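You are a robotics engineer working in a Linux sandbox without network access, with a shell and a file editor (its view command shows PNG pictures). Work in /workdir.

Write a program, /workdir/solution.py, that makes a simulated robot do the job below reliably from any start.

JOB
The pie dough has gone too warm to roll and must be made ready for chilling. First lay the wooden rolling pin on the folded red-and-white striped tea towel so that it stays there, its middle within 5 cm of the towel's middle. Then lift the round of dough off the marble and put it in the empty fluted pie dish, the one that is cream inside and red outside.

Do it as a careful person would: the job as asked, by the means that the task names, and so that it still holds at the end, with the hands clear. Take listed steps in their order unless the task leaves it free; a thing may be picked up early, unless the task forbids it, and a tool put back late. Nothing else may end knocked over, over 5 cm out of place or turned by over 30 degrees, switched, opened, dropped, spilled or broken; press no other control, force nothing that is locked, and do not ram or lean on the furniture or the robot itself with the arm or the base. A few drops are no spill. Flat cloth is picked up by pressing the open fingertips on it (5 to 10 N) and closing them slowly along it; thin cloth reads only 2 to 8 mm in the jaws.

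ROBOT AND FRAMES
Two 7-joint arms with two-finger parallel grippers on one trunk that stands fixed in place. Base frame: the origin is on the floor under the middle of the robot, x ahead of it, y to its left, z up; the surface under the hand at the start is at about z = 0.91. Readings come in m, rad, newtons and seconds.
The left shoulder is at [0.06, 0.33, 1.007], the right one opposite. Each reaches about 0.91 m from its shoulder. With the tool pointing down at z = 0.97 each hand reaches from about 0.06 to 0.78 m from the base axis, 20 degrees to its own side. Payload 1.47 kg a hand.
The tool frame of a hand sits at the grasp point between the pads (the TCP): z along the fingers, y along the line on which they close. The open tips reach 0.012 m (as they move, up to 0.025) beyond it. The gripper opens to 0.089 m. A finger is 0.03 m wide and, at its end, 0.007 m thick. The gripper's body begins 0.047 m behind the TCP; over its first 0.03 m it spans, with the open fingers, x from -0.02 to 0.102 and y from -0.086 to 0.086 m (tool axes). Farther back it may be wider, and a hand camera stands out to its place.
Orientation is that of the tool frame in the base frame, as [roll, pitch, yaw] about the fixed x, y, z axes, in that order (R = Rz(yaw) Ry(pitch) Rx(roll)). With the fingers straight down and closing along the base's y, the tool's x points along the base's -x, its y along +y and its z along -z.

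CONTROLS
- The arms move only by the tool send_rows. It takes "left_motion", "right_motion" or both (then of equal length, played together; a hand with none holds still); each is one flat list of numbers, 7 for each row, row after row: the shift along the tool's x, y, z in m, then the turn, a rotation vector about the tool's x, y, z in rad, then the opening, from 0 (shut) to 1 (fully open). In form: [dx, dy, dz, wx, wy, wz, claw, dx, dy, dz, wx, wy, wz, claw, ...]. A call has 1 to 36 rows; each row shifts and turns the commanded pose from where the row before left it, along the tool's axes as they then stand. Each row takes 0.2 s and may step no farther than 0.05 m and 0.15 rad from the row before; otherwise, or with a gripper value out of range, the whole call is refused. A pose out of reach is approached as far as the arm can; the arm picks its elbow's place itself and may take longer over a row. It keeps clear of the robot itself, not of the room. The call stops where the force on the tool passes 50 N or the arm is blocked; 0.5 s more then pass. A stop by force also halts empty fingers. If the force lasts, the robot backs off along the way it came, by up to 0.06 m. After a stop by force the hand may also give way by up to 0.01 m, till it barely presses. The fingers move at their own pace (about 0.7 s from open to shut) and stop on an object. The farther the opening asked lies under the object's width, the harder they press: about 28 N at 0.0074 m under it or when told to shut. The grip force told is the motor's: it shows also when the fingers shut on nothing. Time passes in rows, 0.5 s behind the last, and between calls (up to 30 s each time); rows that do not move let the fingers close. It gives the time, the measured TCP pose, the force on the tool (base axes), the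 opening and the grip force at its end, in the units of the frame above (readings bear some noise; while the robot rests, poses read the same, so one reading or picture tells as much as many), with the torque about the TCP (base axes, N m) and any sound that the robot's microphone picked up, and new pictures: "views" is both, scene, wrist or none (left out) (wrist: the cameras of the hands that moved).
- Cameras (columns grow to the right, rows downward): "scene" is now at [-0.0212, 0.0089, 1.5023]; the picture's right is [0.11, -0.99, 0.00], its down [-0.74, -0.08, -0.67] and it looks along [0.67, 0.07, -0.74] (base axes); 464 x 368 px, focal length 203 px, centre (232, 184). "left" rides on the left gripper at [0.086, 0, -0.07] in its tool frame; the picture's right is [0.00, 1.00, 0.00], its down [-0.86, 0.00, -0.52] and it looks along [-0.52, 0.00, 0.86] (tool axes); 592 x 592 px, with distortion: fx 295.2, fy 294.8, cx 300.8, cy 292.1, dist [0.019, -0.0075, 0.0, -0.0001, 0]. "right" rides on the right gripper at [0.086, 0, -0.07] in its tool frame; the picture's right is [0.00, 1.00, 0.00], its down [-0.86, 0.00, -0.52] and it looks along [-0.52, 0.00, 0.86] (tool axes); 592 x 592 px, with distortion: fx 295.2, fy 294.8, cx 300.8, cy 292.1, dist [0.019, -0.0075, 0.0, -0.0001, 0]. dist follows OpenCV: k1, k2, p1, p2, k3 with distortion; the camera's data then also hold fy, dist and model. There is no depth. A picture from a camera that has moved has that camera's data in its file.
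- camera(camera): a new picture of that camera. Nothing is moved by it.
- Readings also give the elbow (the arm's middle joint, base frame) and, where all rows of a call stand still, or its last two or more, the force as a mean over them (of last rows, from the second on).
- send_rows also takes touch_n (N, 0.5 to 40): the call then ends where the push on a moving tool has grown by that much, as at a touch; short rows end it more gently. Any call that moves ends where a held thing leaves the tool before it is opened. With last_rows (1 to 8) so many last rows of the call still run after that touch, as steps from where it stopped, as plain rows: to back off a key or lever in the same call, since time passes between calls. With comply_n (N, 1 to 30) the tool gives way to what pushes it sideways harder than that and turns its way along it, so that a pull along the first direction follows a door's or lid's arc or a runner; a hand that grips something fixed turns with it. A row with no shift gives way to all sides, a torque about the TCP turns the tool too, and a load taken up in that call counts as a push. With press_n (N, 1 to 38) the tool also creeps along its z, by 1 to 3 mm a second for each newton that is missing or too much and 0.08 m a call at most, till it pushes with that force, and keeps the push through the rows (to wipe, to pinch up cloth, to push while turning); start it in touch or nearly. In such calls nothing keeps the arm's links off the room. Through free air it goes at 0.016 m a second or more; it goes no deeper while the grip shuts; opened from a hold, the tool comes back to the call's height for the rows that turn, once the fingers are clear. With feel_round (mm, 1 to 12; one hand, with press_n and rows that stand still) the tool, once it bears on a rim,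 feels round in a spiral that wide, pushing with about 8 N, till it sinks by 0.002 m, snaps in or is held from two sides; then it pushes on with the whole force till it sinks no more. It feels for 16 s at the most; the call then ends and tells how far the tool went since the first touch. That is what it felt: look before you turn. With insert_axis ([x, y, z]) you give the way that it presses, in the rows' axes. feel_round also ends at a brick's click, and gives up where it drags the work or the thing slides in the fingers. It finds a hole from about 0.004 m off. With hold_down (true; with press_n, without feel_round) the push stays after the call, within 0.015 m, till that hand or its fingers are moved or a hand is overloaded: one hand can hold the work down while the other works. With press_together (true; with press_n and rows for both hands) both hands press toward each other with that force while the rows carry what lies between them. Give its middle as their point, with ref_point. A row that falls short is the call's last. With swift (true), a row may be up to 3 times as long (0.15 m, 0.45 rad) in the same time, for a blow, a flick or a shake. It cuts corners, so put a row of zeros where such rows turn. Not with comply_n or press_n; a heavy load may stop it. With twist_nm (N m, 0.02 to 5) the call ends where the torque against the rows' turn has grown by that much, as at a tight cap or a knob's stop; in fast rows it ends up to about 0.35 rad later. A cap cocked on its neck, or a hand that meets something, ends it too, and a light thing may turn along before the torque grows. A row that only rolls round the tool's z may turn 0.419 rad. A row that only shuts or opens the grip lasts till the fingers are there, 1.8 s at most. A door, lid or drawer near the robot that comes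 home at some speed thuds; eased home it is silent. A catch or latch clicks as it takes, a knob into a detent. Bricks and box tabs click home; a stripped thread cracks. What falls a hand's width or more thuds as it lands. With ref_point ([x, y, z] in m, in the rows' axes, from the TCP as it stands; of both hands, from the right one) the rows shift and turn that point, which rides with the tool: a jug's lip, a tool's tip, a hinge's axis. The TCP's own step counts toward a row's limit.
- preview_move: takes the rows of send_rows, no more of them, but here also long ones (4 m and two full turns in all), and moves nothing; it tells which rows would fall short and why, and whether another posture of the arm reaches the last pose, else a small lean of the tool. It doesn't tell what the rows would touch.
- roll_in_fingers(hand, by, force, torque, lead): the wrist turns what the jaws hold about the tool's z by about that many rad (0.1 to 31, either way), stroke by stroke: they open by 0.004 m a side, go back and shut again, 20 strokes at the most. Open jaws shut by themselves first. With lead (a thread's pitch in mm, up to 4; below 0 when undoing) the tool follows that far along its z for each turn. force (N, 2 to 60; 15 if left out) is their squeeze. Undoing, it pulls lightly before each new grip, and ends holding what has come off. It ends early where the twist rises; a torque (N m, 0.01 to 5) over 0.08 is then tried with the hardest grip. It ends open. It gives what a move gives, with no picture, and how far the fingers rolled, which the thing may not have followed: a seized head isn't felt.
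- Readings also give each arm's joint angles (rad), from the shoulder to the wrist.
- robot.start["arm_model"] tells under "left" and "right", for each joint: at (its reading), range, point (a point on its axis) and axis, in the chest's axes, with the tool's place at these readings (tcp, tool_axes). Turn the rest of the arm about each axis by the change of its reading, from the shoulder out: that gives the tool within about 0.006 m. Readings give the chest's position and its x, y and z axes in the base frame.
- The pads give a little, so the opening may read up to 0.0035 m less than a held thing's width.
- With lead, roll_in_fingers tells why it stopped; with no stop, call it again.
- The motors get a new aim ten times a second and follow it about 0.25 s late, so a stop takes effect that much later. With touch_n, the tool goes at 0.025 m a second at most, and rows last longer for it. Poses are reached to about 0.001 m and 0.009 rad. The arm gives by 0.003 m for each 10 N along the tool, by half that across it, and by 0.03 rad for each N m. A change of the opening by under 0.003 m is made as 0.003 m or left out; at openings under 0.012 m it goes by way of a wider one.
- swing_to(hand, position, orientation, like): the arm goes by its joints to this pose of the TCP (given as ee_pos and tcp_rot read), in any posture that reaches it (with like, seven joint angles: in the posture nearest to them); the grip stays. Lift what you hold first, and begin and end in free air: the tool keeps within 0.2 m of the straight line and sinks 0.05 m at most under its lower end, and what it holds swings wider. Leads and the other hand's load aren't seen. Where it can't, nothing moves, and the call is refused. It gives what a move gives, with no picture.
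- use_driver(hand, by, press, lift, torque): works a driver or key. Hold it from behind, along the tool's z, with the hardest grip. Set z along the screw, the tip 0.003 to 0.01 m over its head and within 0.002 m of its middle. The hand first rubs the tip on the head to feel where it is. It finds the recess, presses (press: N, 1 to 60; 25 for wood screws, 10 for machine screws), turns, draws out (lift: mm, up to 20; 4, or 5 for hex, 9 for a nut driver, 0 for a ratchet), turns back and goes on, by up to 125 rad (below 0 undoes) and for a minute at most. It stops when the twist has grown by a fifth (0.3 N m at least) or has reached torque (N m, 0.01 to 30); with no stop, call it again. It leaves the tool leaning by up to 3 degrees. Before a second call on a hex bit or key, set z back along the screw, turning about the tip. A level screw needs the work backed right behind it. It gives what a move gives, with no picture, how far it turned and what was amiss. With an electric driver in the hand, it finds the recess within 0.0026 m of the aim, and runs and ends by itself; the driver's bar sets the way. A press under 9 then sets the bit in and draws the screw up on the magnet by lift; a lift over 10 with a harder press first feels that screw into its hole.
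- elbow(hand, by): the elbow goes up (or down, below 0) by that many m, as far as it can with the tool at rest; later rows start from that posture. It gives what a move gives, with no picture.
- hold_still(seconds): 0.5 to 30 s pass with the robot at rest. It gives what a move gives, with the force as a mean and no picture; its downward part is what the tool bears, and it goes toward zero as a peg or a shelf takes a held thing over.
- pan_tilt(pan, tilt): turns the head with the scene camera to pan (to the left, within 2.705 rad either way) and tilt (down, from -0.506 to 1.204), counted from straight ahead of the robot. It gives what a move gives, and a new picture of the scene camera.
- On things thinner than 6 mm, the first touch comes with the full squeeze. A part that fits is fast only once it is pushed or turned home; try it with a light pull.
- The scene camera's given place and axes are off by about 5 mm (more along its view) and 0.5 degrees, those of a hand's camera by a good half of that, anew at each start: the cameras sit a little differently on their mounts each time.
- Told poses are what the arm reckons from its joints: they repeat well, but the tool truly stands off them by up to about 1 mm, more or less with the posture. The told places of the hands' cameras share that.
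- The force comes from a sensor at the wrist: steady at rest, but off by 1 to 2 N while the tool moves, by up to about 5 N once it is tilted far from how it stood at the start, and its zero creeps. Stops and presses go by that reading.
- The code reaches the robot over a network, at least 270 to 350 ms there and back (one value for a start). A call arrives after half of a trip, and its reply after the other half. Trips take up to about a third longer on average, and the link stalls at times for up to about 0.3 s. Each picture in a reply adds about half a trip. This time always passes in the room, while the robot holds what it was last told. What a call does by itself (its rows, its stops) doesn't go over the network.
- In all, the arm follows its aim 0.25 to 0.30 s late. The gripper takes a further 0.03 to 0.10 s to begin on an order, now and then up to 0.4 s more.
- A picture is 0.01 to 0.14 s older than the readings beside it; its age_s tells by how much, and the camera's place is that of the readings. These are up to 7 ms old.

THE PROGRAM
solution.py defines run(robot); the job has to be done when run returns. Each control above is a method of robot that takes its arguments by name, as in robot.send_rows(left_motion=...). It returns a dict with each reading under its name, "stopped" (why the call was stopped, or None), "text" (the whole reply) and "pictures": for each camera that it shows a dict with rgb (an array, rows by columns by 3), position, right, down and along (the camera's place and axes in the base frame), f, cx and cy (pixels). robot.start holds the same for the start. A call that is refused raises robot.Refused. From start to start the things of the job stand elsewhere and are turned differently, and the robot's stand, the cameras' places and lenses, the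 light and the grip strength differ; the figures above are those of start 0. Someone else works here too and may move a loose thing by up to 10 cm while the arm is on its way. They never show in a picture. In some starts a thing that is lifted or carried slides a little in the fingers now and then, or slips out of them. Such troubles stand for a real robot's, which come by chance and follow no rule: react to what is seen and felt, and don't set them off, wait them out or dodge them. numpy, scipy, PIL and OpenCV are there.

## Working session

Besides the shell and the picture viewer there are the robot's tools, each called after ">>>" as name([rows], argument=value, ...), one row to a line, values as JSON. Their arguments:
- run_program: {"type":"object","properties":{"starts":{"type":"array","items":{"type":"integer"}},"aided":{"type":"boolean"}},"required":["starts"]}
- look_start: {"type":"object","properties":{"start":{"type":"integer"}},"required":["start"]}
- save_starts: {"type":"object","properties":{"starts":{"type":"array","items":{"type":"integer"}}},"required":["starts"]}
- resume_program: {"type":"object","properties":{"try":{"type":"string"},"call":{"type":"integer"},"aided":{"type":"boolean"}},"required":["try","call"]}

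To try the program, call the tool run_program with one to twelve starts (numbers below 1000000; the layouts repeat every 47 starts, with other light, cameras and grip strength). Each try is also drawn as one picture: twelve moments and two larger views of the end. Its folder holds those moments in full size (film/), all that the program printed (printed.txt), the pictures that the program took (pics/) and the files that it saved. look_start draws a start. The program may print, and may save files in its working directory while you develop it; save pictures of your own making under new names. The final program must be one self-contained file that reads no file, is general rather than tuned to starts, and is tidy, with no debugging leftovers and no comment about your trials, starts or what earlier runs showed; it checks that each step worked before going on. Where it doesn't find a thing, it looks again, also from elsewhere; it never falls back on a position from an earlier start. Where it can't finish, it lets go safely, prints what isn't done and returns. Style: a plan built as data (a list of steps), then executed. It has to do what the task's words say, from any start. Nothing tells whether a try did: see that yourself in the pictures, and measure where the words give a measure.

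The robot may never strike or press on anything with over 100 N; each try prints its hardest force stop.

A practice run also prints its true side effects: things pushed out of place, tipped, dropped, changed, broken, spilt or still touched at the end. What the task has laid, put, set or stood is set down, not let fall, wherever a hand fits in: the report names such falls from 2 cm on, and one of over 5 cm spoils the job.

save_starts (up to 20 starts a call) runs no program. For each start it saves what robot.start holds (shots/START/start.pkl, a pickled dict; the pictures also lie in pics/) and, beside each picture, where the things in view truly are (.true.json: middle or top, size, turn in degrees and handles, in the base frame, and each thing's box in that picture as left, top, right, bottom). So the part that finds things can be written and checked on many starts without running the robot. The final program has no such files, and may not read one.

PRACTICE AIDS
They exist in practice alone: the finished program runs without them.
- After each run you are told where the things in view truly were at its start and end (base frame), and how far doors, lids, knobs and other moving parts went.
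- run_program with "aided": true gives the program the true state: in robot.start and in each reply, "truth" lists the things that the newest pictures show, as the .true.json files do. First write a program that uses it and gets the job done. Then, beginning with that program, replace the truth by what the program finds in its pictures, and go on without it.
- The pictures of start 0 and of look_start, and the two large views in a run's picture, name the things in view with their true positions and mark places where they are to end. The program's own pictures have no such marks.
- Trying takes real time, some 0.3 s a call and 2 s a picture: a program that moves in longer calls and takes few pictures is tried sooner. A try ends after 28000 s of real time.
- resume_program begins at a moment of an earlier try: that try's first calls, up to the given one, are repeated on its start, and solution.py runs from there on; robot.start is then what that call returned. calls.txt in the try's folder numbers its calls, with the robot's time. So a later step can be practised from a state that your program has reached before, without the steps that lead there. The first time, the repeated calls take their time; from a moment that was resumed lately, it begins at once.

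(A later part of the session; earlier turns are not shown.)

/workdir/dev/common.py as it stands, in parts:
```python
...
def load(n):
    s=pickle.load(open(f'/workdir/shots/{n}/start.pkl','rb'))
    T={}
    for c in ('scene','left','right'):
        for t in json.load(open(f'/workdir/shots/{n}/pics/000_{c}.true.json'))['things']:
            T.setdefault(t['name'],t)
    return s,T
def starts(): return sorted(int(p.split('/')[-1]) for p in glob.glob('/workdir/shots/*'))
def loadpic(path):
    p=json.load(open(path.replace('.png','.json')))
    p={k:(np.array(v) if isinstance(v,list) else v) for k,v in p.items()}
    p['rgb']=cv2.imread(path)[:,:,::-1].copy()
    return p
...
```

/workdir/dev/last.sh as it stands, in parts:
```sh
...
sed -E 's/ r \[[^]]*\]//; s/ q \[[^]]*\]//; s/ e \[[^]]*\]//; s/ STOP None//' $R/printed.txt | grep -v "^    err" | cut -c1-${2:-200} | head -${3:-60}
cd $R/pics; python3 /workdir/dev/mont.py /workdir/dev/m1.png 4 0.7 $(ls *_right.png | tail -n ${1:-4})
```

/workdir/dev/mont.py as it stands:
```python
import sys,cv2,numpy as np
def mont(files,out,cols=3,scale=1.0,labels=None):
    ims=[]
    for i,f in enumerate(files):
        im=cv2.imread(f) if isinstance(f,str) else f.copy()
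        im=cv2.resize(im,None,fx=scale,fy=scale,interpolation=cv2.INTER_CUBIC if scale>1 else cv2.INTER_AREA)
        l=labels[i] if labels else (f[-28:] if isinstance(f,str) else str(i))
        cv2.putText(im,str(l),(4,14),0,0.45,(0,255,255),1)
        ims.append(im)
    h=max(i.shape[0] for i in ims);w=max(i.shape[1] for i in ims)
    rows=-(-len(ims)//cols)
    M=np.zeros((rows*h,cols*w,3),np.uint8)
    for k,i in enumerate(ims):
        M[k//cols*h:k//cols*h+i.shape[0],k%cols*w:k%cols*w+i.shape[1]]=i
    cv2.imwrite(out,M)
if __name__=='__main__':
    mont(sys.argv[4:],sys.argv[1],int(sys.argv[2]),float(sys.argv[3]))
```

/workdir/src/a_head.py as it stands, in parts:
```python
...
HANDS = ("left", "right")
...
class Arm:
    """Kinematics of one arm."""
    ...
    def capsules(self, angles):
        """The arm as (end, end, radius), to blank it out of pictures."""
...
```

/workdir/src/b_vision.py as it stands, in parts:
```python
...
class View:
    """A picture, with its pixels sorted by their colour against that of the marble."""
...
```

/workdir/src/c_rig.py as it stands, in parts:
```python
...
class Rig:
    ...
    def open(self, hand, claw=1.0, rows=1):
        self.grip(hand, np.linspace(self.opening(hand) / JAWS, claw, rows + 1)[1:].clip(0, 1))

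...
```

>>> run_program(starts=[15,0,1], aided=true)

```text
start 15: the program ran to its end; ended at 163 s after 76 calls; force stops 0; side effects: none; picture: runs/012_start15/film.png
truly, at the start (base frame, m): rolling pin middle [0.564, -0.131, 0.942], turned -92.0 degrees; folded tea towel middle [0.819, -0.076, 0.918], turned 89.0 degrees; pie dough middle [0.562, -0.079, 0.918]; pie dish middle [0.485, 0.299, 0.932], turned -87.0 degrees
truly, at the end (base frame, m): rolling pin middle [0.57, -0.132, 0.937], turned -92.0 degrees; folded tea towel middle [0.819, -0.076, 0.918], turned 89.0 degrees; pie dough middle [0.564, -0.079, 0.918]; pie dish middle [0.485, 0.299, 0.932], turned -87.0 degrees; front left hob knob middle [0.438, -0.628, 0.924], turned to 0.0 degrees (shut 0.0, open 180.0); pastry strip middle [0.386, 0.696, 0.916]; pastry strip middle [0.433, 0.696, 0.916]; back left hob knob middle [0.438, -0.718, 0.924], turned to 0.0 degrees (shut 0.0, open 180.0); pastry strip middle [0.477, 0.699, 0.916]; pastry strip middle [0.526, 0.696, 0.916]; oven mode dial middle [0.274, -0.562, 0.817], turned to 0.0 degrees (shut 0.0, open 270.0); back right hob knob middle [0.438, -0.808, 0.924], turned to 0.0 degrees (shut 0.0, open 180.0); baking sheet middle [0.55, 0.698, 0.919], turned 0.0 degrees
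truly, parts that move: front left hob knob turns from 0 (shut) to 180 (open) degrees: 0 at the start, 0 to 0 on the way, 0 at the end; oven mode dial turns from 0 (shut) to 270 (open) degrees: 0 at the start, 0 to 0 on the way, 0 at the end; back left hob knob turns from 0 (shut) to 180 (open) degrees: 0 at the start, 0 to 0 on the way, 0 at the end; back right hob knob turns from 0 (shut) to 180 (open) degrees: 0 at the start, 0 to 0 on the way, 0 at the end; baking unit top drawer slides from 0 (shut) to 420 (open) mm: 0 at the start, 0 to 0 on the way, 0 at the end
 again to lay the rolling pin on the tea towel: the pin is not in the fingers.
   60 t128.5 send_ r p[ 0.571 -0.082  0.988] F[ 0.4 -0.9 -0.4] w0.0888 g0.0 e1.28 q[ 0.6  0.2 -0.3  1.8  0.4  1.1 -1.4] 
   61 t130.4 send_ r p[ 0.57  -0.102  1.07 ] F[ 1.2 -0.5 -0.2] w0.0888 g0.0 e1.29 q[ 0.5  0.2 -0.3  1.6  0.4  1.3 -1.4] 
   62 t131.9 send_ r p[ 0.57  -0.122  1.127] F[ 0.2 -0.5 -0.5] w0.0888 g0.0 e1.29 q[ 0.5  0.2 -0.3  1.4  0.4  1.5 -1.4] 
   63 t135.1 swing r p[ 0.3  -0.55  1.25] F[ 0.4 -0.7 -0.6] w0.0888 g0.0 e1.30 q[-0.7 -0.3 -0.   1.5 -0.   1.9 -0.6] 
survey@65 [0.2s] pin [1 4 2] az85.3 r0.0 (-92 t11 z[0.902, 0.974]) | towel [-8  3] | dough [-32   0] az87 ([0.563, -0.079, 0.918] top 0.927) | dish [17  7] | pitch 28
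   66 t140.8 swing r p[ 0.544 -0.126  1.193] F[ 0.2 -0.1 -0.6] w0.0888 g0.0 e1.30 q[ 0.5 -0.2  0.   1.9 -0.4  1.   0.7] 
size_up_pin@67 [0.7s] pin [ 4 50 30] az88.1 r-6.7 (-92 t11 z[0.902, 0.974]) | towel [-3  0] | dough [ 3 -3] az163 ([0.563, -0.079, 0.918] top 0.927) | dish [17  7] | pitch 28
   68 t145.4 send_ r p[ 0.573 -0.087  1.078] F[ 0.3 -0.4 -0.3] w0.0888 g0.0 e1.28 q[ 0.6  0.2 -0.3  1.6  0.4  1.3 -1.4] 
   70 t147.4 send_ r p[ 0.571 -0.084  1.017] F[ 0.5 -0.3 -0.2] w0.0888 g0.1 e1.28 q[ 0.6  0.2 -0.3  1.7  0.4  1.2 -1.4] 
   71 t150.0 send_ r p[ 0.57  -0.085  0.976] F[ 0.3 -0.6 -0.4] w0.0888 g0.0 e1.28 q[ 0.6  0.2 -0.3  1.8  0.5  1.1 -1.4] 
reach_for_pin@71 [0.1s] pin [ 2 51 29] az88.7 r-7.7 (-92 t11 z[0.902, 0.974]) | towel [-3  0] | dough [ 3 -3] az163 ([0.563, -0.079, 0.918] top 0.927) | dish [17  7] | pitch 28
   72 t152.9 send_ r p[ 0.573 -0.085  0.986] F[-0.7 -0.9 12.1] w0.0000 g22.4 e1.28 q[ 0.6  0.2 -0.3  1.8  0.4  1.1 -1.4] 
lift_pin@72 [0.0s] pin [-1 51 31] az88.7 r-7.7 (-92 t16 z[0.9, 0.972]) | towel [-3  0] | dough [ 2 -3] az163 ([0.564, -0.079, 0.917] top 0.927) | dish [17  7] | pitch 28
Trying again to lay the rolling pin on the tea towel: the pin is not in the fingers.
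   73 t156.6 send_ r p[ 0.573 -0.085  0.987] F[ 0.4 -0.5 -0.6] w0.0888 g0.1 e1.28 q[ 0.6  0.2 -0.3  1.8  0.4  1.1 -1.4] 
   74 t158.2 send_ r p[ 0.57  -0.106  1.07 ] F[ 0.5 -0.4 -0.9] w0.0888 g0.0 e1.29 q[ 0.5  0.2 -0.3  1.6  0.4  1.3 -1.4] 
   75 t160.7 send_ r p[ 0.569 -0.126  1.126] F[ 0.3 -0.5 -0.6] w0.0888 g0.0 e1.29 q[ 0.5  0.2 -0.3  1.4  0.4  1.5 -1.4] 
   76 t163.3 swing r p[ 0.3  -0.55  1.25] F[ 0.2 -0.3 -0.6] w0.0888 g0.1 e1.30 q[-0.7 -0.3 -0.   1.5 -0.   1.9 -0.6] 
Not done: lay the rolling pin on the tea towel; put the dough in the pie dish.

start 0: the program ran to its end; ended at 35 s after 22 calls; force stops 0; side effects: none; picture: runs/012_start0/film.png
truly, at the start (base frame, m): rolling pin middle [0.564, -0.131, 0.942], turned -91.0 degrees; folded tea towel middle [0.851, 0.094, 0.918], turned -27.0 degrees; pie dough middle [0.562, -0.079, 0.918]; pie dish middle [0.398, 0.3, 0.932], turned -95.0 degrees; front left hob knob middle [0.438, -0.628, 0.924], turned to 0.0 degrees (shut 0.0, open 180.0)
truly, at the end (base frame, m): rolling pin middle [0.564, -0.131, 0.942], turned -91.0 degrees; folded tea towel middle [0.851, 0.094, 0.918], turned -27.0 degrees; pie dough middle [0.562, -0.079, 0.918]; pie dish middle [0.398, 0.3, 0.932], turned -95.0 degrees; front left hob knob middle [0.438, -0.628, 0.924], turned to 0.0 degrees (shut 0.0, open 180.0); pastry strip middle [0.386, 0.696, 0.916]; pastry strip middle [0.433, 0.696, 0.916]; back left hob knob middle [0.438, -0.718, 0.924], turned to 0.0 degrees (shut 0.0, open 180.0); pastry strip middle [0.477, 0.699, 0.916]; pastry strip middle [0.526, 0.696, 0.916]; oven mode dial middle [0.274, -0.562, 0.817], turned to 0.0 degrees (shut 0.0, open 270.0); back right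 hob knob middle [0.438, -0.808, 0.924], turned to 0.0 degrees (shut 0.0, open 180.0); baking sheet middle [0.55, 0.698, 0.919], turned 0.0 degrees
truly, parts that move: front left hob knob turns from 0 (shut) to 180 (open) degrees: 0 at the start, 0 to 0 on the way, 0 at the end; back left hob knob turns from 0 (shut) to 180 (open) degrees: 0 at the start, 0 to 0 on the way, 0 at the end; oven mode dial turns from 0 (shut) to 270 (open) degrees: 0 at the start, 0 to 0 on the way, 0 at the end; back right hob knob turns from 0 (shut) to 180 (open) degrees: 0 at the start, 0 to 0 on the way, 0 at the end
ough [-32  -3] az89 ([0.562, -0.079, 0.918] top 0.927) | dish [8 0]
size_up_pin@4 [0.3s] pin [-4  1 -2] az85.2 r0.0 (-91 t4 z[0.905, 0.979]) | towel [310 485] | dough [-32  -3] az89 ([0.562, -0.079, 0.918] top 0.927) | dish [8 0]
Trying again to lay the rolling pin on the tea towel: no arm reaches both the pin and the towel.
survey@6 [0.2s] pin [-1 -1 -2] az85.4 r0.0 (-91 t4 z[0.905, 0.979]) | towel [311 484] | dough [-31  -2] az88 ([0.562, -0.079, 0.918] top 0.927) | dish [ 9 -1]
size_up_pin@6 [0.3s] pin [-1 -1 -2] az85.4 r0.0 (-91 t4 z[0.905, 0.979]) | towel [311 484] | dough [-31  -2] az88 ([0.562, -0.079, 0.918] top 0.927) | dish [ 9 -1]
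Trying again to lay the rolling pin on the tea towel: no arm reaches both the pin and the towel.
survey@8 [0.2s] pin [-4 -1 -2] az85.3 r0.0 (-91 t4 z[0.905, 0.979]) | towel [311 482] | dough [-31   3] az82 ([0.562, -0.079, 0.918] top 0.927) | dish [ 9 -1]
size_up_pin@8 [0.4s] pin [-4 -1 -2] az85.3 r0.0 (-91 t4 z[0.905, 0.979]) | towel [311 482] | dough [-31   3] az82 ([0.562, -0.079, 0.918] top 0.927) | dish [ 9 -1]
Trying again to lay the rolling pin on the tea towel: no arm reaches both the pin and the towel.
survey@14 [0.5s] pin [-3  1 -2] az85.3 r0.0 (-91 t4 z[0.905, 0.979]) | towel [318 437] | dough [-31  -6] az88 ([0.562, -0.079, 0.918] top 0.927) | dish [6 0]
size_up_pin@14 [0.4s] pin [-3  1 -2] az85.3 r0.0 (-91 t4 z[0.905, 0.979]) | towel [318 437] | dough [-31  -6] az88 ([0.562, -0.079, 0.918] top 0.927) | dish [6 0]
Trying again to lay the rolling pin on the tea towel: no arm reaches both the pin and the towel.
survey@20 [0.5s] pin [-4  2 -2] az85.0 r0.0 (-91 t4 z[0.905, 0.979]) | towel [318 438] | dough [-32   0] az85 ([0.562, -0.079, 0.918] top 0.927) | dish [6 0]
size_up_pin@20 [0.3s] pin [-4  2 -2] az85.0 r0.0 (-91 t4 z[0.905, 0.979]) | towel [318 438] | dough [-32   0] az85 ([0.562, -0.079, 0.918] top 0.927) | dish [6 0]
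Trying again to lay the rolling pin on the tea towel: no arm reaches both the pin and the towel.
survey@22 [0.2s] pin [-5  0 -2] az85.1 r0.0 (-91 t4 z[0.905, 0.979]) | towel [310 483] | dough [-33   0] az87 ([0.562, -0.079, 0.918] top 0.927) | dish [8 0]
size_up_pin@22 [0.4s] pin [-5  0 -2] az85.1 r0.0 (-91 t4 z[0.905, 0.979]) | towel [310 483] | dough [-33   0] az87 ([0.562, -0.079, 0.918] top 0.927) | dish [8 0]
Trying again to lay the rolling pin on the tea towel: no arm reaches both the pin and the towel.
Not done: lay the rolling pin on the tea towel; put the dough in the pie dish.

start 1: the program ran to its end; ended at 74 s after 43 calls; force stops 0; side effects: none; picture: runs/012_start1/film.png
truly, at the start (base frame, m): rolling pin middle [0.614, -0.331, 0.942], turned -92.0 degrees; folded tea towel middle [0.935, -0.269, 0.918], turned 28.0 degrees; pie dough middle [0.612, -0.279, 0.918]; pie dish middle [0.536, 0.102, 0.932], turned 172.0 degrees
truly, at the end (base frame, m): rolling pin middle [0.935, -0.276, 0.947], turned -156.0 degrees; folded tea towel middle [0.953, -0.278, 0.918], turned 8.0 degrees; pie dough middle [0.612, -0.279, 0.918]; pie dish middle [0.536, 0.102, 0.932], turned 172.0 degrees; pastry strip middle [0.436, 0.496, 0.916]; pastry strip middle [0.483, 0.496, 0.916]; pastry strip middle [0.527, 0.499, 0.916]; pastry strip middle [0.576, 0.496, 0.916]
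truly, parts that move: baking unit top drawer slides from 0 (shut) to 420 (open) mm: 0 at the start, 0 to 0 on the way, 0 at the end
 both the pin and the towel.
   23 t 46.9 send_ r p[ 0.3  -0.55  1.25] F[ 0.  -0.1  0.1] w0.0889 g0.0 e1.30 q[-0.7 -0.3 -0.   1.5 -0.   1.9 -0.6] 
survey@27 [0.4s] pin [ 49 -11  -7] az-156.7 r0.0 (-156 t6 z[0.925, 0.97]) | towel [271 665] | dough [22 -7] az122 ([0.612, -0.279, 0.918] top 0.927) | dish [29  3] | pitch 48
size_up_pin@27 [0.1s] pin [ 49 -11  -7] az-156.7 r0.0 (-156 t6 z[0.925, 0.97]) | towel [271 665] | dough [22 -7] az122 ([0.612, -0.279, 0.918] top 0.927) | dish [29  3] | pitch 48
Trying again to lay the rolling pin on the tea towel: no arm reaches both the pin and the towel.
   28 t 53.4 send_ r p[ 0.3  -0.55  1.25] F[ 0.1 -0.3  0. ] w0.0889 g0.2 e1.30 q[-0.7 -0.3 -0.   1.5 -0.   1.9 -0.6] 
survey@32 [0.3s] pin [ 49 -12  -7] az-156.6 r0.0 (-156 t6 z[0.925, 0.97]) | towel [271 663] | dough [22 -8] az122 ([0.612, -0.279, 0.918] top 0.927) | dish [29  3] | pitch 48
size_up_pin@32 [0.0s] pin [ 49 -12  -7] az-156.6 r0.0 (-156 t6 z[0.925, 0.97]) | towel [271 663] | dough [22 -8] az122 ([0.612, -0.279, 0.918] top 0.927) | dish [29  3] | pitch 48
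Trying again to lay the rolling pin on the tea towel: no arm reaches both the pin and the towel.
   33 t 60.1 send_ r p[ 0.3  -0.55  1.25] F[-0.1 -0.1  0. ] w0.0889 g0.0 e1.30 q[-0.7 -0.3 -0.   1.5 -0.   1.9 -0.6] 
survey@37 [0.3s] pin [ 49 -13  -7] az-156.6 r0.0 (-156 t6 z[0.925, 0.97]) | towel [273 662] | dough [22 -7] az121 ([0.612, -0.279, 0.918] top 0.927) | dish [28  2] | pitch 48
size_up_pin@37 [0.1s] pin [ 49 -13  -7] az-156.6 r0.0 (-156 t6 z[0.925, 0.97]) | towel [273 662] | dough [22 -7] az121 ([0.612, -0.279, 0.918] top 0.927) | dish [28  2] | pitch 48
Trying again to lay the rolling pin on the tea towel: no arm reaches both the pin and the towel.
   38 t 66.8 send_ r p[ 0.3  -0.55  1.25] F[-0.1 -0.1  0. ] w0.0889 g0.2 e1.30 q[-0.7 -0.3 -0.   1.5 -0.   1.9 -0.6] 
survey@42 [0.4s] pin [ 49 -12  -7] az-156.6 r0.0 (-156 t6 z[0.925, 0.97]) | towel [273 662] | dough [22 -6] az125 ([0.612, -0.279, 0.918] top 0.927) | dish [29  3] | pitch 48
size_up_pin@42 [0.1s] pin [ 49 -12  -7] az-156.6 r0.0 (-156 t6 z[0.925, 0.97]) | towel [273 662] | dough [22 -6] az125 ([0.612, -0.279, 0.918] top 0.927) | dish [29  3] | pitch 48
Trying again to lay the rolling pin on the tea towel: no arm reaches both the pin and the towel.
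   43 t 73.6 send_ r p[ 0.3  -0.55  1.25] F[0. 0. 0.] w0.0889 g0.1 e1.30 q[-0.7 -0.3 -0.   1.5 -0.   1.9 -0.6] 
Not done: lay the rolling pin on the tea towel; put the dough in the pie dish.
```

```bash
cd /workdir && head -40 runs/012_start1/printed.txt | cut -c1-250; head -20 runs/012_start15/printed.txt | cut -c1-250; ls runs/012_start1/pics/*.png runs/012_start15/pics/*.png | head -40
cat > dev/show.py <<'EOF'
import sys,time;sys.path.insert(0,'/workdir/dev')
from common import *
from mont import mont
exec(''.join(open(f).read() for f in sorted(glob.glob('/workdir/src/[a-e]_*.py'))))
def colour(v):
    im=np.zeros(v.red.shape+(3,),np.uint8)+60
    for m,c in ((v.marble,(170,170,170)),(v.dark,(0,0,0)),(v.robot,(120,0,120)),(v.red,(0,0,255)),(v.wood,(0,110,200)),(v.cream,(200,255,200)),(v.doughy,(0,255,255)),(v.blue,(255,0,0))): im[m]=c
    return im
_S={}
def startof(run):
    n=int(run.rstrip('/').split('start')[-1])%47
    if n not in _S:
        _S[n]=load(n if n in starts() else 0)[0]
    return _S[n]
def view(f,tint=None):
    """f = runs/NNN_startK/pics/CCC_cam.png"""
    run=f.split('/pics/')[0];call=int(f.split('/')[-1][:3]);cam=f.split('_')[-1][:-4]
    log=json.load(open(run+'/log.json'))
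    J=[e['joints'] for e in log if 'joints' in e and e['call']<=call]
    T={}
    for e in log:
        if 'truth' in e and e['call']<=call:
            for t in e['truth']: T[t['name'].split()[-1]]=t
    s=startof(run)
    caps=[c for h in HANDS if h!=cam for c in Arm(s,h).capsules(J[-1][h])] if J else []
    p=loadpic(f);v=View(p,tint,caps,cam!='scene');v.rgb=p['rgb'];v.T=T;v.name=f
    return v
if __name__=='__main__':
    ims=[];labels=[]
    for f in sys.argv[3:]:
        v=view(f);print(f,v.tint)
        ims+=[v.rgb[:,:,::-1].copy(),colour(v)];labels+=[f[5:].replace('/pics/',' '),'']
    mont(ims,'/workdir/dev/m1.png',int(sys.argv[1]),float(sys.argv[2]),labels)
EOF
python3 dev/show.py 4 0.75 runs/012_start0/pics/004_scene.png runs/012_start15/pics/005_scene.png runs/012_start1/pics/004_scene.png $(ls runs/012_start15/pics/*right.png | sed -n 2,3p) $(ls runs/012_start1/pics/*right.png | sed -n 2,4p)
```

```text
    1 t  3.1 swing l p[0.3  0.55 1.25] F[ 0.2  0.4 -0.4] w0.0889 g0.1 e1.30 q[-0.7 -0.3 -0.   1.5 -0.   1.9 -0.6] 
    2 t  6.2 swing r p[ 0.3   -0.551  1.25 ] F[-0.2 -0.3 -0.3] w0.0889 g0.1 e1.30 q[-0.7 -0.3 -0.   1.5 -0.   1.9 -0.6] 
survey@4 [0.2s] pin [25 26 -2] az84.1 r0.0 (-92 t4 z[0.905, 0.979]) | towel [15 -4] | dough [-12   2] az83 ([0.612, -0.279, 0.918] top 0.927) | dish [29  3]
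    5 t 11.0 swing r p[ 0.612 -0.302  1.192] F[ 0.1 -0.6  0. ] w0.0889 g0.0 e1.30 q[ 0.1 -0.2  0.   1.9 -0.2  0.8  0.3] 
size_up_pin@6 [0.8s] pin [  3 -30  41] az88.5 r2.3 (-92 t4 z[0.905, 0.979]) | towel [-7 -3] | dough [ 4 -2] az170 ([0.612, -0.279, 0.918] top 0.927) | dish [29  3] | pitch 48
    7 t 15.5 send_ r p[ 0.618 -0.372  1.091] F[ 0.  -0.5 -0.5] w0.0889 g0.1 e1.24 q[-0.1  0.5 -0.5  1.3  1.   1.9 -2. ] 
    9 t 18.5 send_ r p[ 0.616 -0.358  1.001] F[-0.4 -0.6  0. ] w0.0889 g0.1 e1.24 q[-0.   0.5 -0.5  1.5  1.   1.7 -2.2] 
   10 t 21.1 send_ r p[ 0.617 -0.358  0.96 ] F[-0.3 -0.7  0.1] w0.0889 g0.0 e1.23 q[-0.   0.6 -0.5  1.5  1.   1.7 -2.2] 
reach_for_pin@10 [0.2s] pin [  3 -17  11] az88.6 r4.4 (-92 t4 z[0.905, 0.979]) | towel [-7 -3] | dough [ 4 -2] az170 ([0.612, -0.279, 0.918] top 0.927) | dish [29  3] | pitch 48
   11 t 23.8 send_ r p[ 0.616 -0.358  0.96 ] F[-0.7 -1.3 -0.4] w0.0413 g25.3 e1.23 q[-0.   0.6 -0.5  1.5  1.   1.7 -2.3] 
   12 t 26.2 send_ r p[ 0.616 -0.356  0.986] F[-0.2 -0.7 -4.4] w0.0413 g25.2 e1.24 q[ 0.   0.5 -0.5  1.5  1.   1.7 -2.2] 
lift_pin@12 [0.0s] pin [  0 -17  14] az88.6 r0.0 (-91 t7 z[0.911, 1.017]) | towel [-7 -3] | dough [ 4 -2] az170 ([0.612, -0.279, 0.918] top 0.927) | dish [29  3] | pitch 48
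   13 t 29.7 send_ r p[ 0.9   -0.278  0.985] F[ 0.1 -1.1 -4.4] w0.0413 g25.8 e1.12 q[ 0.2  1.  -0.5  0.8  1.2  0.8 -1. ] 
   15 t 32.6 send_ r p[ 0.91  -0.285  0.986] F[-0.3 -0.7 -4.5] w0.0413 g26.0 e1.11 q[ 0.2  1.1 -0.6  0.8  1.1  0.8 -0.9] 
carry_pin@16 [0.4s] pin [-13  -7  15] az23.6 r0.0 (-156 t8 z[0.909, 1.018]) | towel [-1  1] | dough [ 4 -2] az170 ([0.612, -0.279, 0.918] top 0.927) | dish [29  3] | pitch 48
Trying again to lay the rolling pin on the tea towel: the towel is not where it was.
   17 t 35.6 send_ r p[ 0.91  -0.284  0.968] F[-0.6 -0.7 -1.9] w0.0413 g25.3 e1.10 q[ 0.2  1.1 -0.5  0.8  1.2  0.7 -0.9] stopped in row 8 (right hand): the force on the tool changed by as much as was asked; the commanded pose now lies on the row's li
   18 t 38.5 send_ r p[ 0.91  -0.284  0.968] F[ 0.1 -0.3  0.2] w0.0889 g0.1 e1.10 q[ 0.2  1.1 -0.6  0.8  1.1  0.7 -0.9] 
   19 t 40.5 send_ r p[ 0.869 -0.303  1.079] F[-0.4 -0.6 -0.6] w0.0889 g0.2 e1.18 q[ 0.3  0.8 -0.6  1.   1.   0.8 -0.9] 
   20 t 42.9 swing r p[ 0.3  -0.55  1.25] F[-0.1 -0.2  0. ] w0.0889 g0.1 e1.30 q[-0.7 -0.3 -0.   1.5 -0.   1.9 -0.6] 
survey@22 [0.2s] pin [54 -8 -7] az-156.8 r0.0 (-156 t6 z[0.925, 0.97]) | towel [273 661] | dough [22 -6] az123 ([0.612, -0.279, 0.918] top 0.927) | dish [30  3] | pitch 48
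size_up_pin@22 [0.1s] pin [54 -8 -7] az-156.8 r0.0 (-156 t6 z[0.925, 0.97]) | towel [273 661] | dough [22 -6] az123 ([0.612, -0.279, 0.918] top 0.927) | dish [30  3] | pitch 48
Trying again to lay the rolling pin on the tea towel: no arm reaches both the pin and the towel.
   23 t 46.9 send_ r p[ 0.3  -0.55  1.25] F[ 0.  -0.1  0.1] w0.0889 g0.0 e1.30 q[-0.7 -0.3 -0.   1.5 -0.   1.9 -0.6] 
survey@27 [0.4s] pin [ 49 -11  -7] az-156.7 r0.0 (-156 t6 z[0.925, 0.97]) | towel [271 665] | dough [22 -7] az122 ([0.612, -0.279, 0.918] top 0.927) | dish [29  3] | pitch 48
size_up_pin@27 [0.1s] pin [ 49 -11  -7] az-156.7 r0.0 (-156 t6 z[0.925, 0.97]) | towel [271 665] | dough [22 -7] az122 ([0.612, -0.279, 0.918] top 0.927) | dish [29  3] | pitch 48
Trying again to lay the rolling pin on the tea towel: no arm reaches both the pin and the towel.
   28 t 53.4 send_ r p[ 0.3  -0.55  1.25] F[ 0.1 -0.3  0. ] w0.0889 g0.2 e1.30 q[-0.7 -0.3 -0.   1.5 -0.   1.9 -0.6] 
survey@32 [0.3s] pin [ 49 -12  -7] az-156.6 r0.0 (-156 t6 z[0.925, 0.97]) | towel [271 663] | dough [22 -8] az122 ([0.612, -0.279, 0.918] top 0.927) | dish [29  3] | pitch 48
size_up_pin@32 [0.0s] pin [ 49 -12  -7] az-156.6 r0.0 (-156 t6 z[0.925, 0.97]) | towel [271 663] | dough [22 -8] az122 ([0.612, -0.279, 0.918] top 0.927) | dish [29  3] | pitch 48
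Trying again to lay the rolling pin on the tea towel: no arm reaches both the pin and the towel.
   33 t 60.1 send_ r p[ 0.3  -0.55  1.25] F[-0.1 -0.1  0. ] w0.0889 g0.0 e1.30 q[-0.7 -0.3 -0.   1.5 -0.   1.9 -0.6] 
survey@37 [0.3s] pin [ 49 -13  -7] az-156.6 r0.0 (-156 t6 z[0.925, 0.97]) | towel [273 662] | dough [22 -7] az121 ([0.612, -0.279, 0.918] top 0.927) | dish [28  2] | pitch 48
size_up_pin@37 [0.1s] pin [ 49 -13  -7] az-156.6 r0.0 (-156 t6 z[0.925, 0.97]) | towel [273 662] | dough [22 -7] az121 ([0.612, -0.279, 0.918] top 0.927) | dish [28  2] | pitch 48
Trying again to lay the rolling pin on the tea towel: no arm reaches both the pin and the towel.
   38 t 66.8 send_ r p[ 0.3  -0.55  1.25] F[-0.1 -0.1  0. ] w0.0889 g0.2 e1.30 q[-0.7 -0.3 -0.   1.5 -0.   1.9 -0.6] 
survey@42 [0.4s] pin [ 49 -12  -7] az-156.6 r0.0 (-156 t6 z[0.925, 0.97]) | towel [273 662] | dough [22 -6] az125 ([0.612, -0.279, 0.918] top 0.927) | dish [29  3] | pitch 48
size_up_pin@42 [0.1s] pin [ 49 -12  -7] az-156.6 r0.0 (-156 t6 z[0.925, 0.97]) | towel [273 662] | dough [22 -6] az125 ([0.612, -0.279, 0.918] top 0.927) | dish [29  3] | pitch 48
Trying again to lay the rolling pin on the tea towel: no arm reaches both the pin and the towel.
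   43 t 73.6 send_ r p[ 0.3  -0.55  1.25] F[0. 0. 0.] w0.0889 g0.1 e1.30 q[-0.7 -0.3 -0.   1.5 -0.   1.9 -0.6] 
    1 t  3.2 swing l p[0.3   0.551 1.25 ] F[0. 0. 0.] w0.0888 g0.1 e1.30 q[-0.7 -0.3 -0.   1.5 -0.   1.9 -0.6] 
    2 t  6.5 swing r p[ 0.3  -0.55  1.25] F[ 0.2 -0.5 -0.4] w0.0888 g0.0 e1.30 q[-0.7 -0.3 -0.   1.5 -0.   1.9 -0.6] 
survey@4 [0.2s] pin [ 5  5 -2] az84.5 r0.0 (-92 t4 z[0.905, 0.979]) | towel [-8  3] | dough [-30   2] az86 ([0.562, -0.079, 0.918] top 0.927) | dish [18  7]
    5 t 11.7 swing r p[ 0.542 -0.123  1.192] F[ 0.  -0.1 -0.1] w0.0888 g0.0 e1.30 q[ 0.5 -0.2  0.   1.9 -0.4  1.   0.8] 
size_up_pin@6 [0.7s] pin [ 4 48 29] az88.5 r-5.1 (-92 t4 z[0.905, 0.979]) | towel [-3  0] | dough [ 2 -1] az163 ([0.562, -0.079, 0.918] top 0.927) | dish [18  7] | pitch 28
    7 t 16.1 send_ r p[ 0.568 -0.088  1.082] F[ 0.1 -0.4  0.1] w0.0888 g0.1 e1.29 q[ 0.6  0.2 -0.3  1.6  0.5  1.3 -1.4] 
    9 t 18.2 send_ r p[ 0.566 -0.079  1.022] F[-0.3 -0.4  0. ] w0.0888 g0.0 e1.28 q[ 0.6  0.2 -0.3  1.7  0.4  1.2 -1.4] 
   10 t 20.6 send_ r p[ 0.566 -0.079  0.982] F[ 0.  -0.2  0.1] w0.0888 g0.2 e1.28 q[ 0.6  0.2 -0.3  1.8  0.4  1.1 -1.4] 
reach_for_pin@10 [0.1s] pin [ 2 56 31] az89.1 r-7.9 (-92 t4 z[0.905, 0.979]) | towel [-3  0] | dough [ 2 -1] az163 ([0.562, -0.079, 0.918] top 0.927) | dish [18  7] | pitch 28
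   11 t 23.7 send_ r p[ 0.567 -0.079  0.99 ] F[-0.1 -0.8  8.3] w0.0000 g22.1 e1.28 q[ 0.6  0.2 -0.3  1.8  0.4  1.1 -1.4] 
lift_pin@11 [0.0s] pin [ 0 56 34] az89.1 r-7.9 (-92 t4 z[0.905, 0.973]) | towel [-3  0] | dough [ 2 -1] az163 ([0.562, -0.079, 0.918] top 0.927) | dish [18  7] | pitch 28
Trying again to lay the rolling pin on the tea towel: the pin is not in the fingers.
   12 t 27.0 send_ r p[ 0.567 -0.08   0.989] F[ 0.  -0.2  0.2] w0.0888 g0.1 e1.28 q[ 0.6  0.2 -0.3  1.8  0.4  1.1 -1.4] 
   13 t 28.9 send_ r p[ 0.565 -0.1    1.074] F[ 0.2 -0.6  0. ] w0.0888 g0.0 e1.29 q[ 0.6  0.2 -0.3  1.6  0.4  1.3 -1.4] 
   14 t 31.6 swing r p[ 0.3  -0.55  1.25] F[ 0.6 -0.1 -0.3] w0.0888 g0.0 e1.30 q[-0.7 -0.3 -0.   1.5 -0.   1.9 -0.6] 
survey@16 [0.2s] pin [4 6 1] az84.4 r0.0 (-92 t4 z[0.905, 0.974]) | towel [-8  3] | dough [-31   2] az86 ([0.562, -0.079, 0.918] top 0.927) | dish [18  7] | pitch 28
   17 t 37.4 swing r p[ 0.542 -0.124  1.192] F[0.  0.2 0. ] w0.0888 g0.1 e1.30 q[ 0.5 -0.2  0.   1.9 -0.4  1.   0.8] 
size_up_pin@18 [0.7s] pin [  2 -30  29] az87.8 r6.9 (-92 t4 z[0.905, 0.974]) | towel [-3  0] | dough [ 3 -2] az166 ([0.562, -0.079, 0.918] top 0.927) | dish [18  7] | pitch 28
   19 t 41.9 send_ r p[ 0.567 -0.168  1.077] F[ 0.1 -0.5  0. ] w0.0888 g0.1 e1.29 q[ 0.8  0.1 -0.8  1.7  0.7  1.3 -1.7] 
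   21 t 43.9 send_ r p[ 0.565 -0.15   1.021] F[ 0.1 -0.3 -0.2] w0.0888 g0.1 e1.29 q[ 0.8  0.1 -0.7  1.8  0.6  1.2 -1.6] 
runs/012_start1/pics/000_left.png
runs/012_start1/pics/000_right.png
runs/012_start1/pics/000_scene.png
runs/012_start1/pics/004_scene.png
runs/012_start1/pics/005_scene.png
runs/012_start1/pics/007_right.png
runs/012_start1/pics/010_right.png
runs/012_start1/pics/018_right.png
runs/012_start1/pics/021_right.png
runs/012_start1/pics/027_scene.png
runs/012_start1/pics/028_scene.png
runs/012_start1/pics/030_scene.png
runs/012_start1/pics/031_scene.png
runs/012_start1/pics/032_scene.png
runs/012_start1/pics/033_scene.png
runs/012_start1/pics/035_scene.png
runs/012_start1/pics/036_scene.png
runs/012_start1/pics/037_scene.png
runs/012_start1/pics/038_scene.png
runs/012_start1/pics/040_scene.png
runs/012_start1/pics/041_scene.png
runs/012_start1/pics/042_scene.png
runs/012_start1/pics/043_scene.png
runs/012_start1/pics/045_scene.png
runs/012_start1/pics/046_scene.png
runs/012_start1/pics/047_scene.png
runs/012_start1/pics/048_scene.png
runs/012_start15/pics/000_left.png
runs/012_start15/pics/000_right.png
runs/012_start15/pics/000_scene.png
runs/012_start15/pics/004_scene.png
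runs/012_start15/pics/005_scene.png
runs/012_start15/pics/007_right.png
runs/012_start15/pics/010_right.png
runs/012_start15/pics/019_scene.png
runs/012_start15/pics/020_scene.png
runs/012_start15/pics/022_right.png
runs/012_start15/pics/025_right.png
runs/012_start15/pics/034_scene.png
runs/012_start15/pics/035_scene.png
runs/012_start0/pics/004_scene.png [-0.03575619 -0.0758448 ]
runs/012_start15/pics/005_scene.png [-0.02170322 -0.0262144 ]
runs/012_start1/pics/004_scene.png [-0.01268861  0.02901682]
runs/012_start15/pics/007_right.png [-0.00406989 -0.03110556]
runs/012_start15/pics/010_right.png [ 0.00081638 -0.02431244]
runs/012_start1/pics/007_right.png [-0.03584389 -0.00737724]
runs/012_start1/pics/010_right.png [-0.03075382 -0.00780099]
runs/012_start1/pics/018_right.png [-0.04002396 -0.00645353]
```

View /workdir/dev/m1.png

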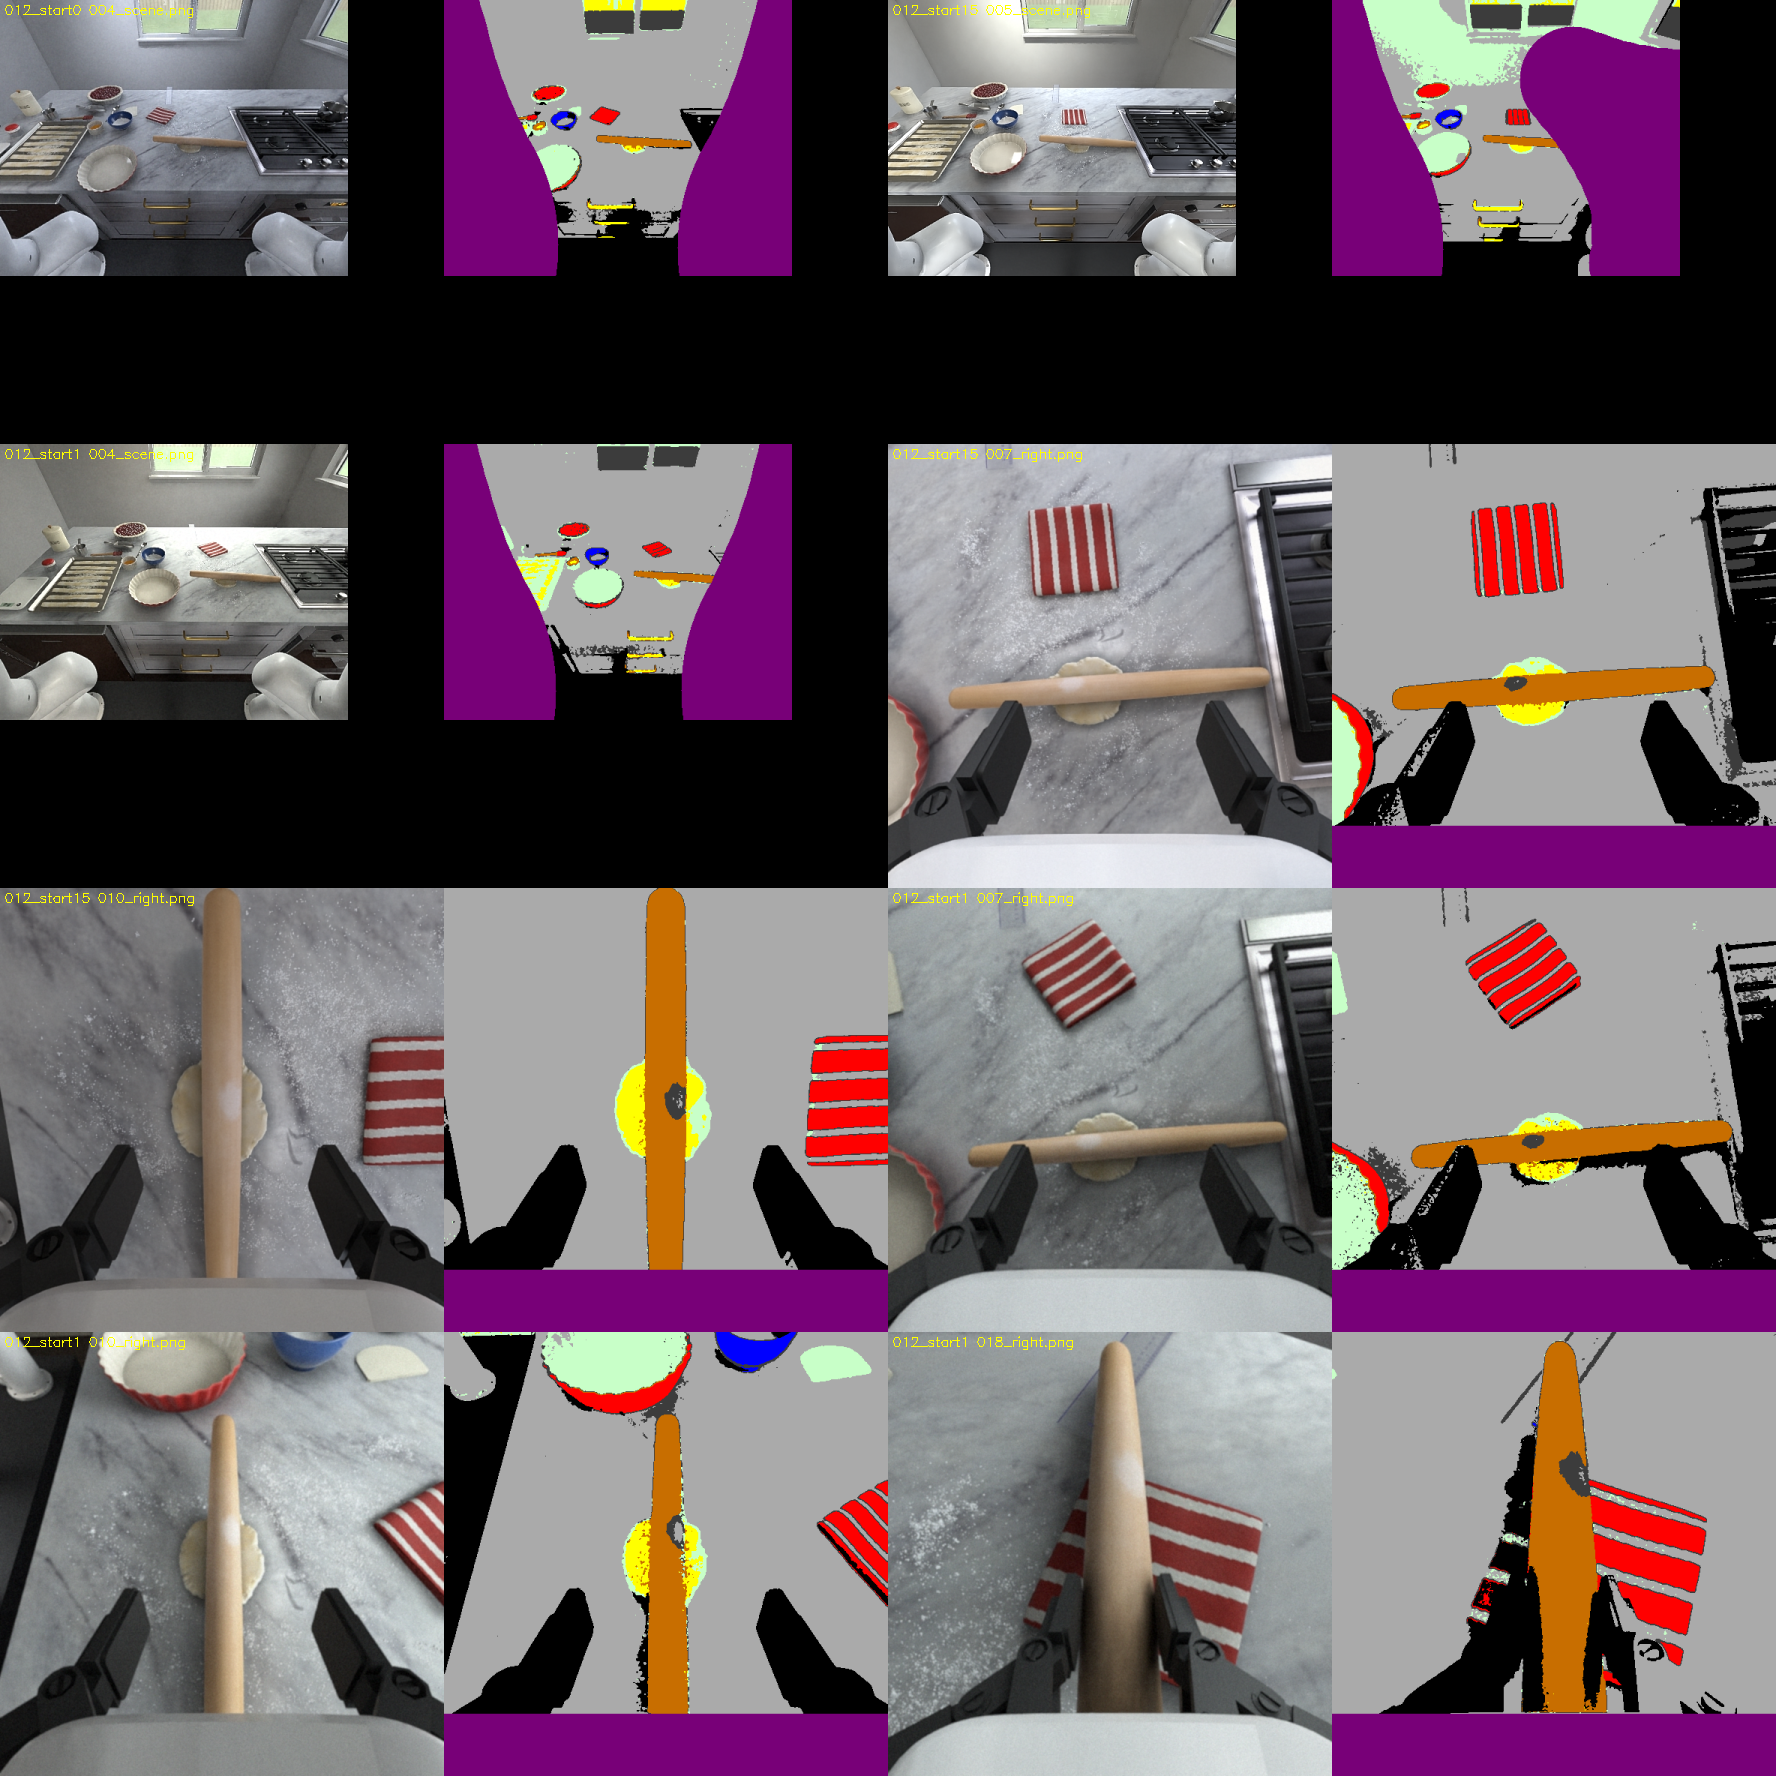

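```bash
cd /workdir && python3 - <<'EOF'
import json
log=json.load(open('runs/012_start1/log.json'))
for e in log[:45]:
    if 'truth' in e:
        print(e['call'],[(t['name'][-5:],t['centre'],t.get('yaw'),t.get('tilt'),t.get('foot_top_z')) for t in e['truth'] if 'pin' in t['name'] or 'towel' in t['name']])
EOF
head -30 runs/012_start1/calls.txt
```

```text
0 [('g pin', [0.614, -0.331, 0.942], -92.0, 4, [0.905, 0.979]), ('towel', [0.935, -0.269, 0.918], 28.0, 0, [0.909, 0.927])]
1 [('g pin', [0.614, -0.331, 0.942], -92.0, 4, [0.905, 0.979]), ('towel', [0.935, -0.269, 0.918], 28.0, 0, [0.909, 0.927])]
2 [('g pin', [0.614, -0.331, 0.942], -92.0, 4, [0.905, 0.979]), ('towel', [0.935, -0.269, 0.918], 28.0, 0, [0.909, 0.927])]
3 [('g pin', [0.614, -0.331, 0.942], -92.0, 4, [0.905, 0.979]), ('towel', [0.935, -0.269, 0.918], 28.0, 0, [0.909, 0.927])]
4 [('g pin', [0.614, -0.331, 0.942], -92.0, 4, [0.905, 0.979]), ('towel', [0.935, -0.269, 0.918], 28.0, 0, [0.909, 0.927])]
5 [('g pin', [0.614, -0.331, 0.942], -92.0, 4, [0.905, 0.979]), ('towel', [0.935, -0.269, 0.918], 28.0, 0, [0.909, 0.927])]
6 [('g pin', [0.614, -0.331, 0.942], -92.0, 4, [0.905, 0.979]), ('towel', [0.935, -0.269, 0.918], 28.0, 0, [0.909, 0.927])]
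7 [('g pin', [0.614, -0.331, 0.942], -92.0, 4, [0.905, 0.979]), ('towel', [0.935, -0.269, 0.918], 28.0, 0, [0.909, 0.927])]
8 [('g pin', [0.614, -0.331, 0.942], -92.0, 4, [0.905, 0.979]), ('towel', [0.935, -0.269, 0.918], 28.0, 0, [0.909, 0.927])]
9 [('g pin', [0.614, -0.331, 0.942], -92.0, 4, [0.905, 0.979]), ('towel', [0.935, -0.269, 0.918], 28.0, 0, [0.909, 0.927])]
10 [('g pin', [0.614, -0.331, 0.942], -92.0, 4, [0.905, 0.979]), ('towel', [0.935, -0.269, 0.918], 28.0, 0, [0.909, 0.927])]
11 [('g pin', [0.617, -0.331, 0.941], -91.0, 4, [0.905, 0.977]), ('towel', [0.935, -0.269, 0.918], 28.0, 0, [0.909, 0.927])]
12 [('g pin', [0.617, -0.331, 0.964], -91.0, 7, [0.911, 1.017]), ('towel', [0.935, -0.269, 0.918], 28.0, 0, [0.909, 0.927])]
13 [('g pin', [0.922, -0.267, 0.962], -151.0, 8, [0.908, 1.017]), ('towel', [0.951, -0.28, 0.918], 8.0, 0, [0.909, 0.927])]
14 [('g pin', [0.921, -0.266, 0.962], -151.0, 8, [0.908, 1.017]), ('towel', [0.951, -0.28, 0.918], 8.0, 0, [0.909, 0.927])]
15 [('g pin', [0.933, -0.275, 0.964], -156.0, 8, [0.909, 1.018]), ('towel', [0.951, -0.28, 0.918], 8.0, 0, [0.909, 0.927])]
16 [('g pin', [0.933, -0.274, 0.963], -156.0, 8, [0.909, 1.018]), ('towel', [0.951, -0.28, 0.918], 8.0, 0, [0.909, 0.927])]
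17 [('g pin', [0.934, -0.275, 0.947], -156.0, 1, [0.926, 0.968]), ('towel', [0.953, -0.278, 0.918], 8.0, 0, [0.909, 0.927])]
18 [('g pin', [0.935, -0.276, 0.947], -156.0, 6, [0.925, 0.97]), ('towel', [0.953, -0.278, 0.918], 8.0, 0, [0.909, 0.927])]
19 [('g pin', [0.935, -0.276, 0.947], -156.0, 6, [0.925, 0.97]), ('towel', [0.953, -0.278, 0.918], 8.0, 0, [0.909, 0.927])]
20 [('g pin', [0.935, -0.276, 0.947], -156.0, 6, [0.925, 0.97]), ('towel', [0.953, -0.278, 0.918], 8.0, 0, [0.909, 0.927])]
21 [('g pin', [0.935, -0.276, 0.947], -156.0, 6, [0.925, 0.97]), ('towel', [0.953, -0.278, 0.918], 8.0, 0, [0.909, 0.927])]
22 [('g pin', [0.935, -0.276, 0.947], -156.0, 6, [0.925, 0.97]), ('towel', [0.953, -0.278, 0.918], 8.0, 0, [0.909, 0.927])]
1 3.1 s swing_to
2 6.2 s swing_to
3 7.7 s pan_tilt
4 8.1 s camera
5 11.0 s swing_to
6 11.3 s camera
7 15.5 s send_rows
8 15.8 s camera
9 18.5 s send_rows
10 21.1 s send_rows
11 23.8 s send_rows
12 26.2 s send_rows
13 29.7 s send_rows
14 30.0 s camera
15 32.6 s send_rows
16 32.9 s camera
17 35.6 s send_rows
18 38.5 s send_rows
19 40.5 s send_rows
20 42.9 s swing_to
21 44.2 s pan_tilt
22 44.7 s camera
23 46.9 s send_rows
24 48.2 s pan_tilt
25 48.7 s camera
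26 50.7 s pan_tilt
27 51.2 s camera
28 53.4 s send_rows
29 55.0 s pan_tilt
30 55.5 s camera
```

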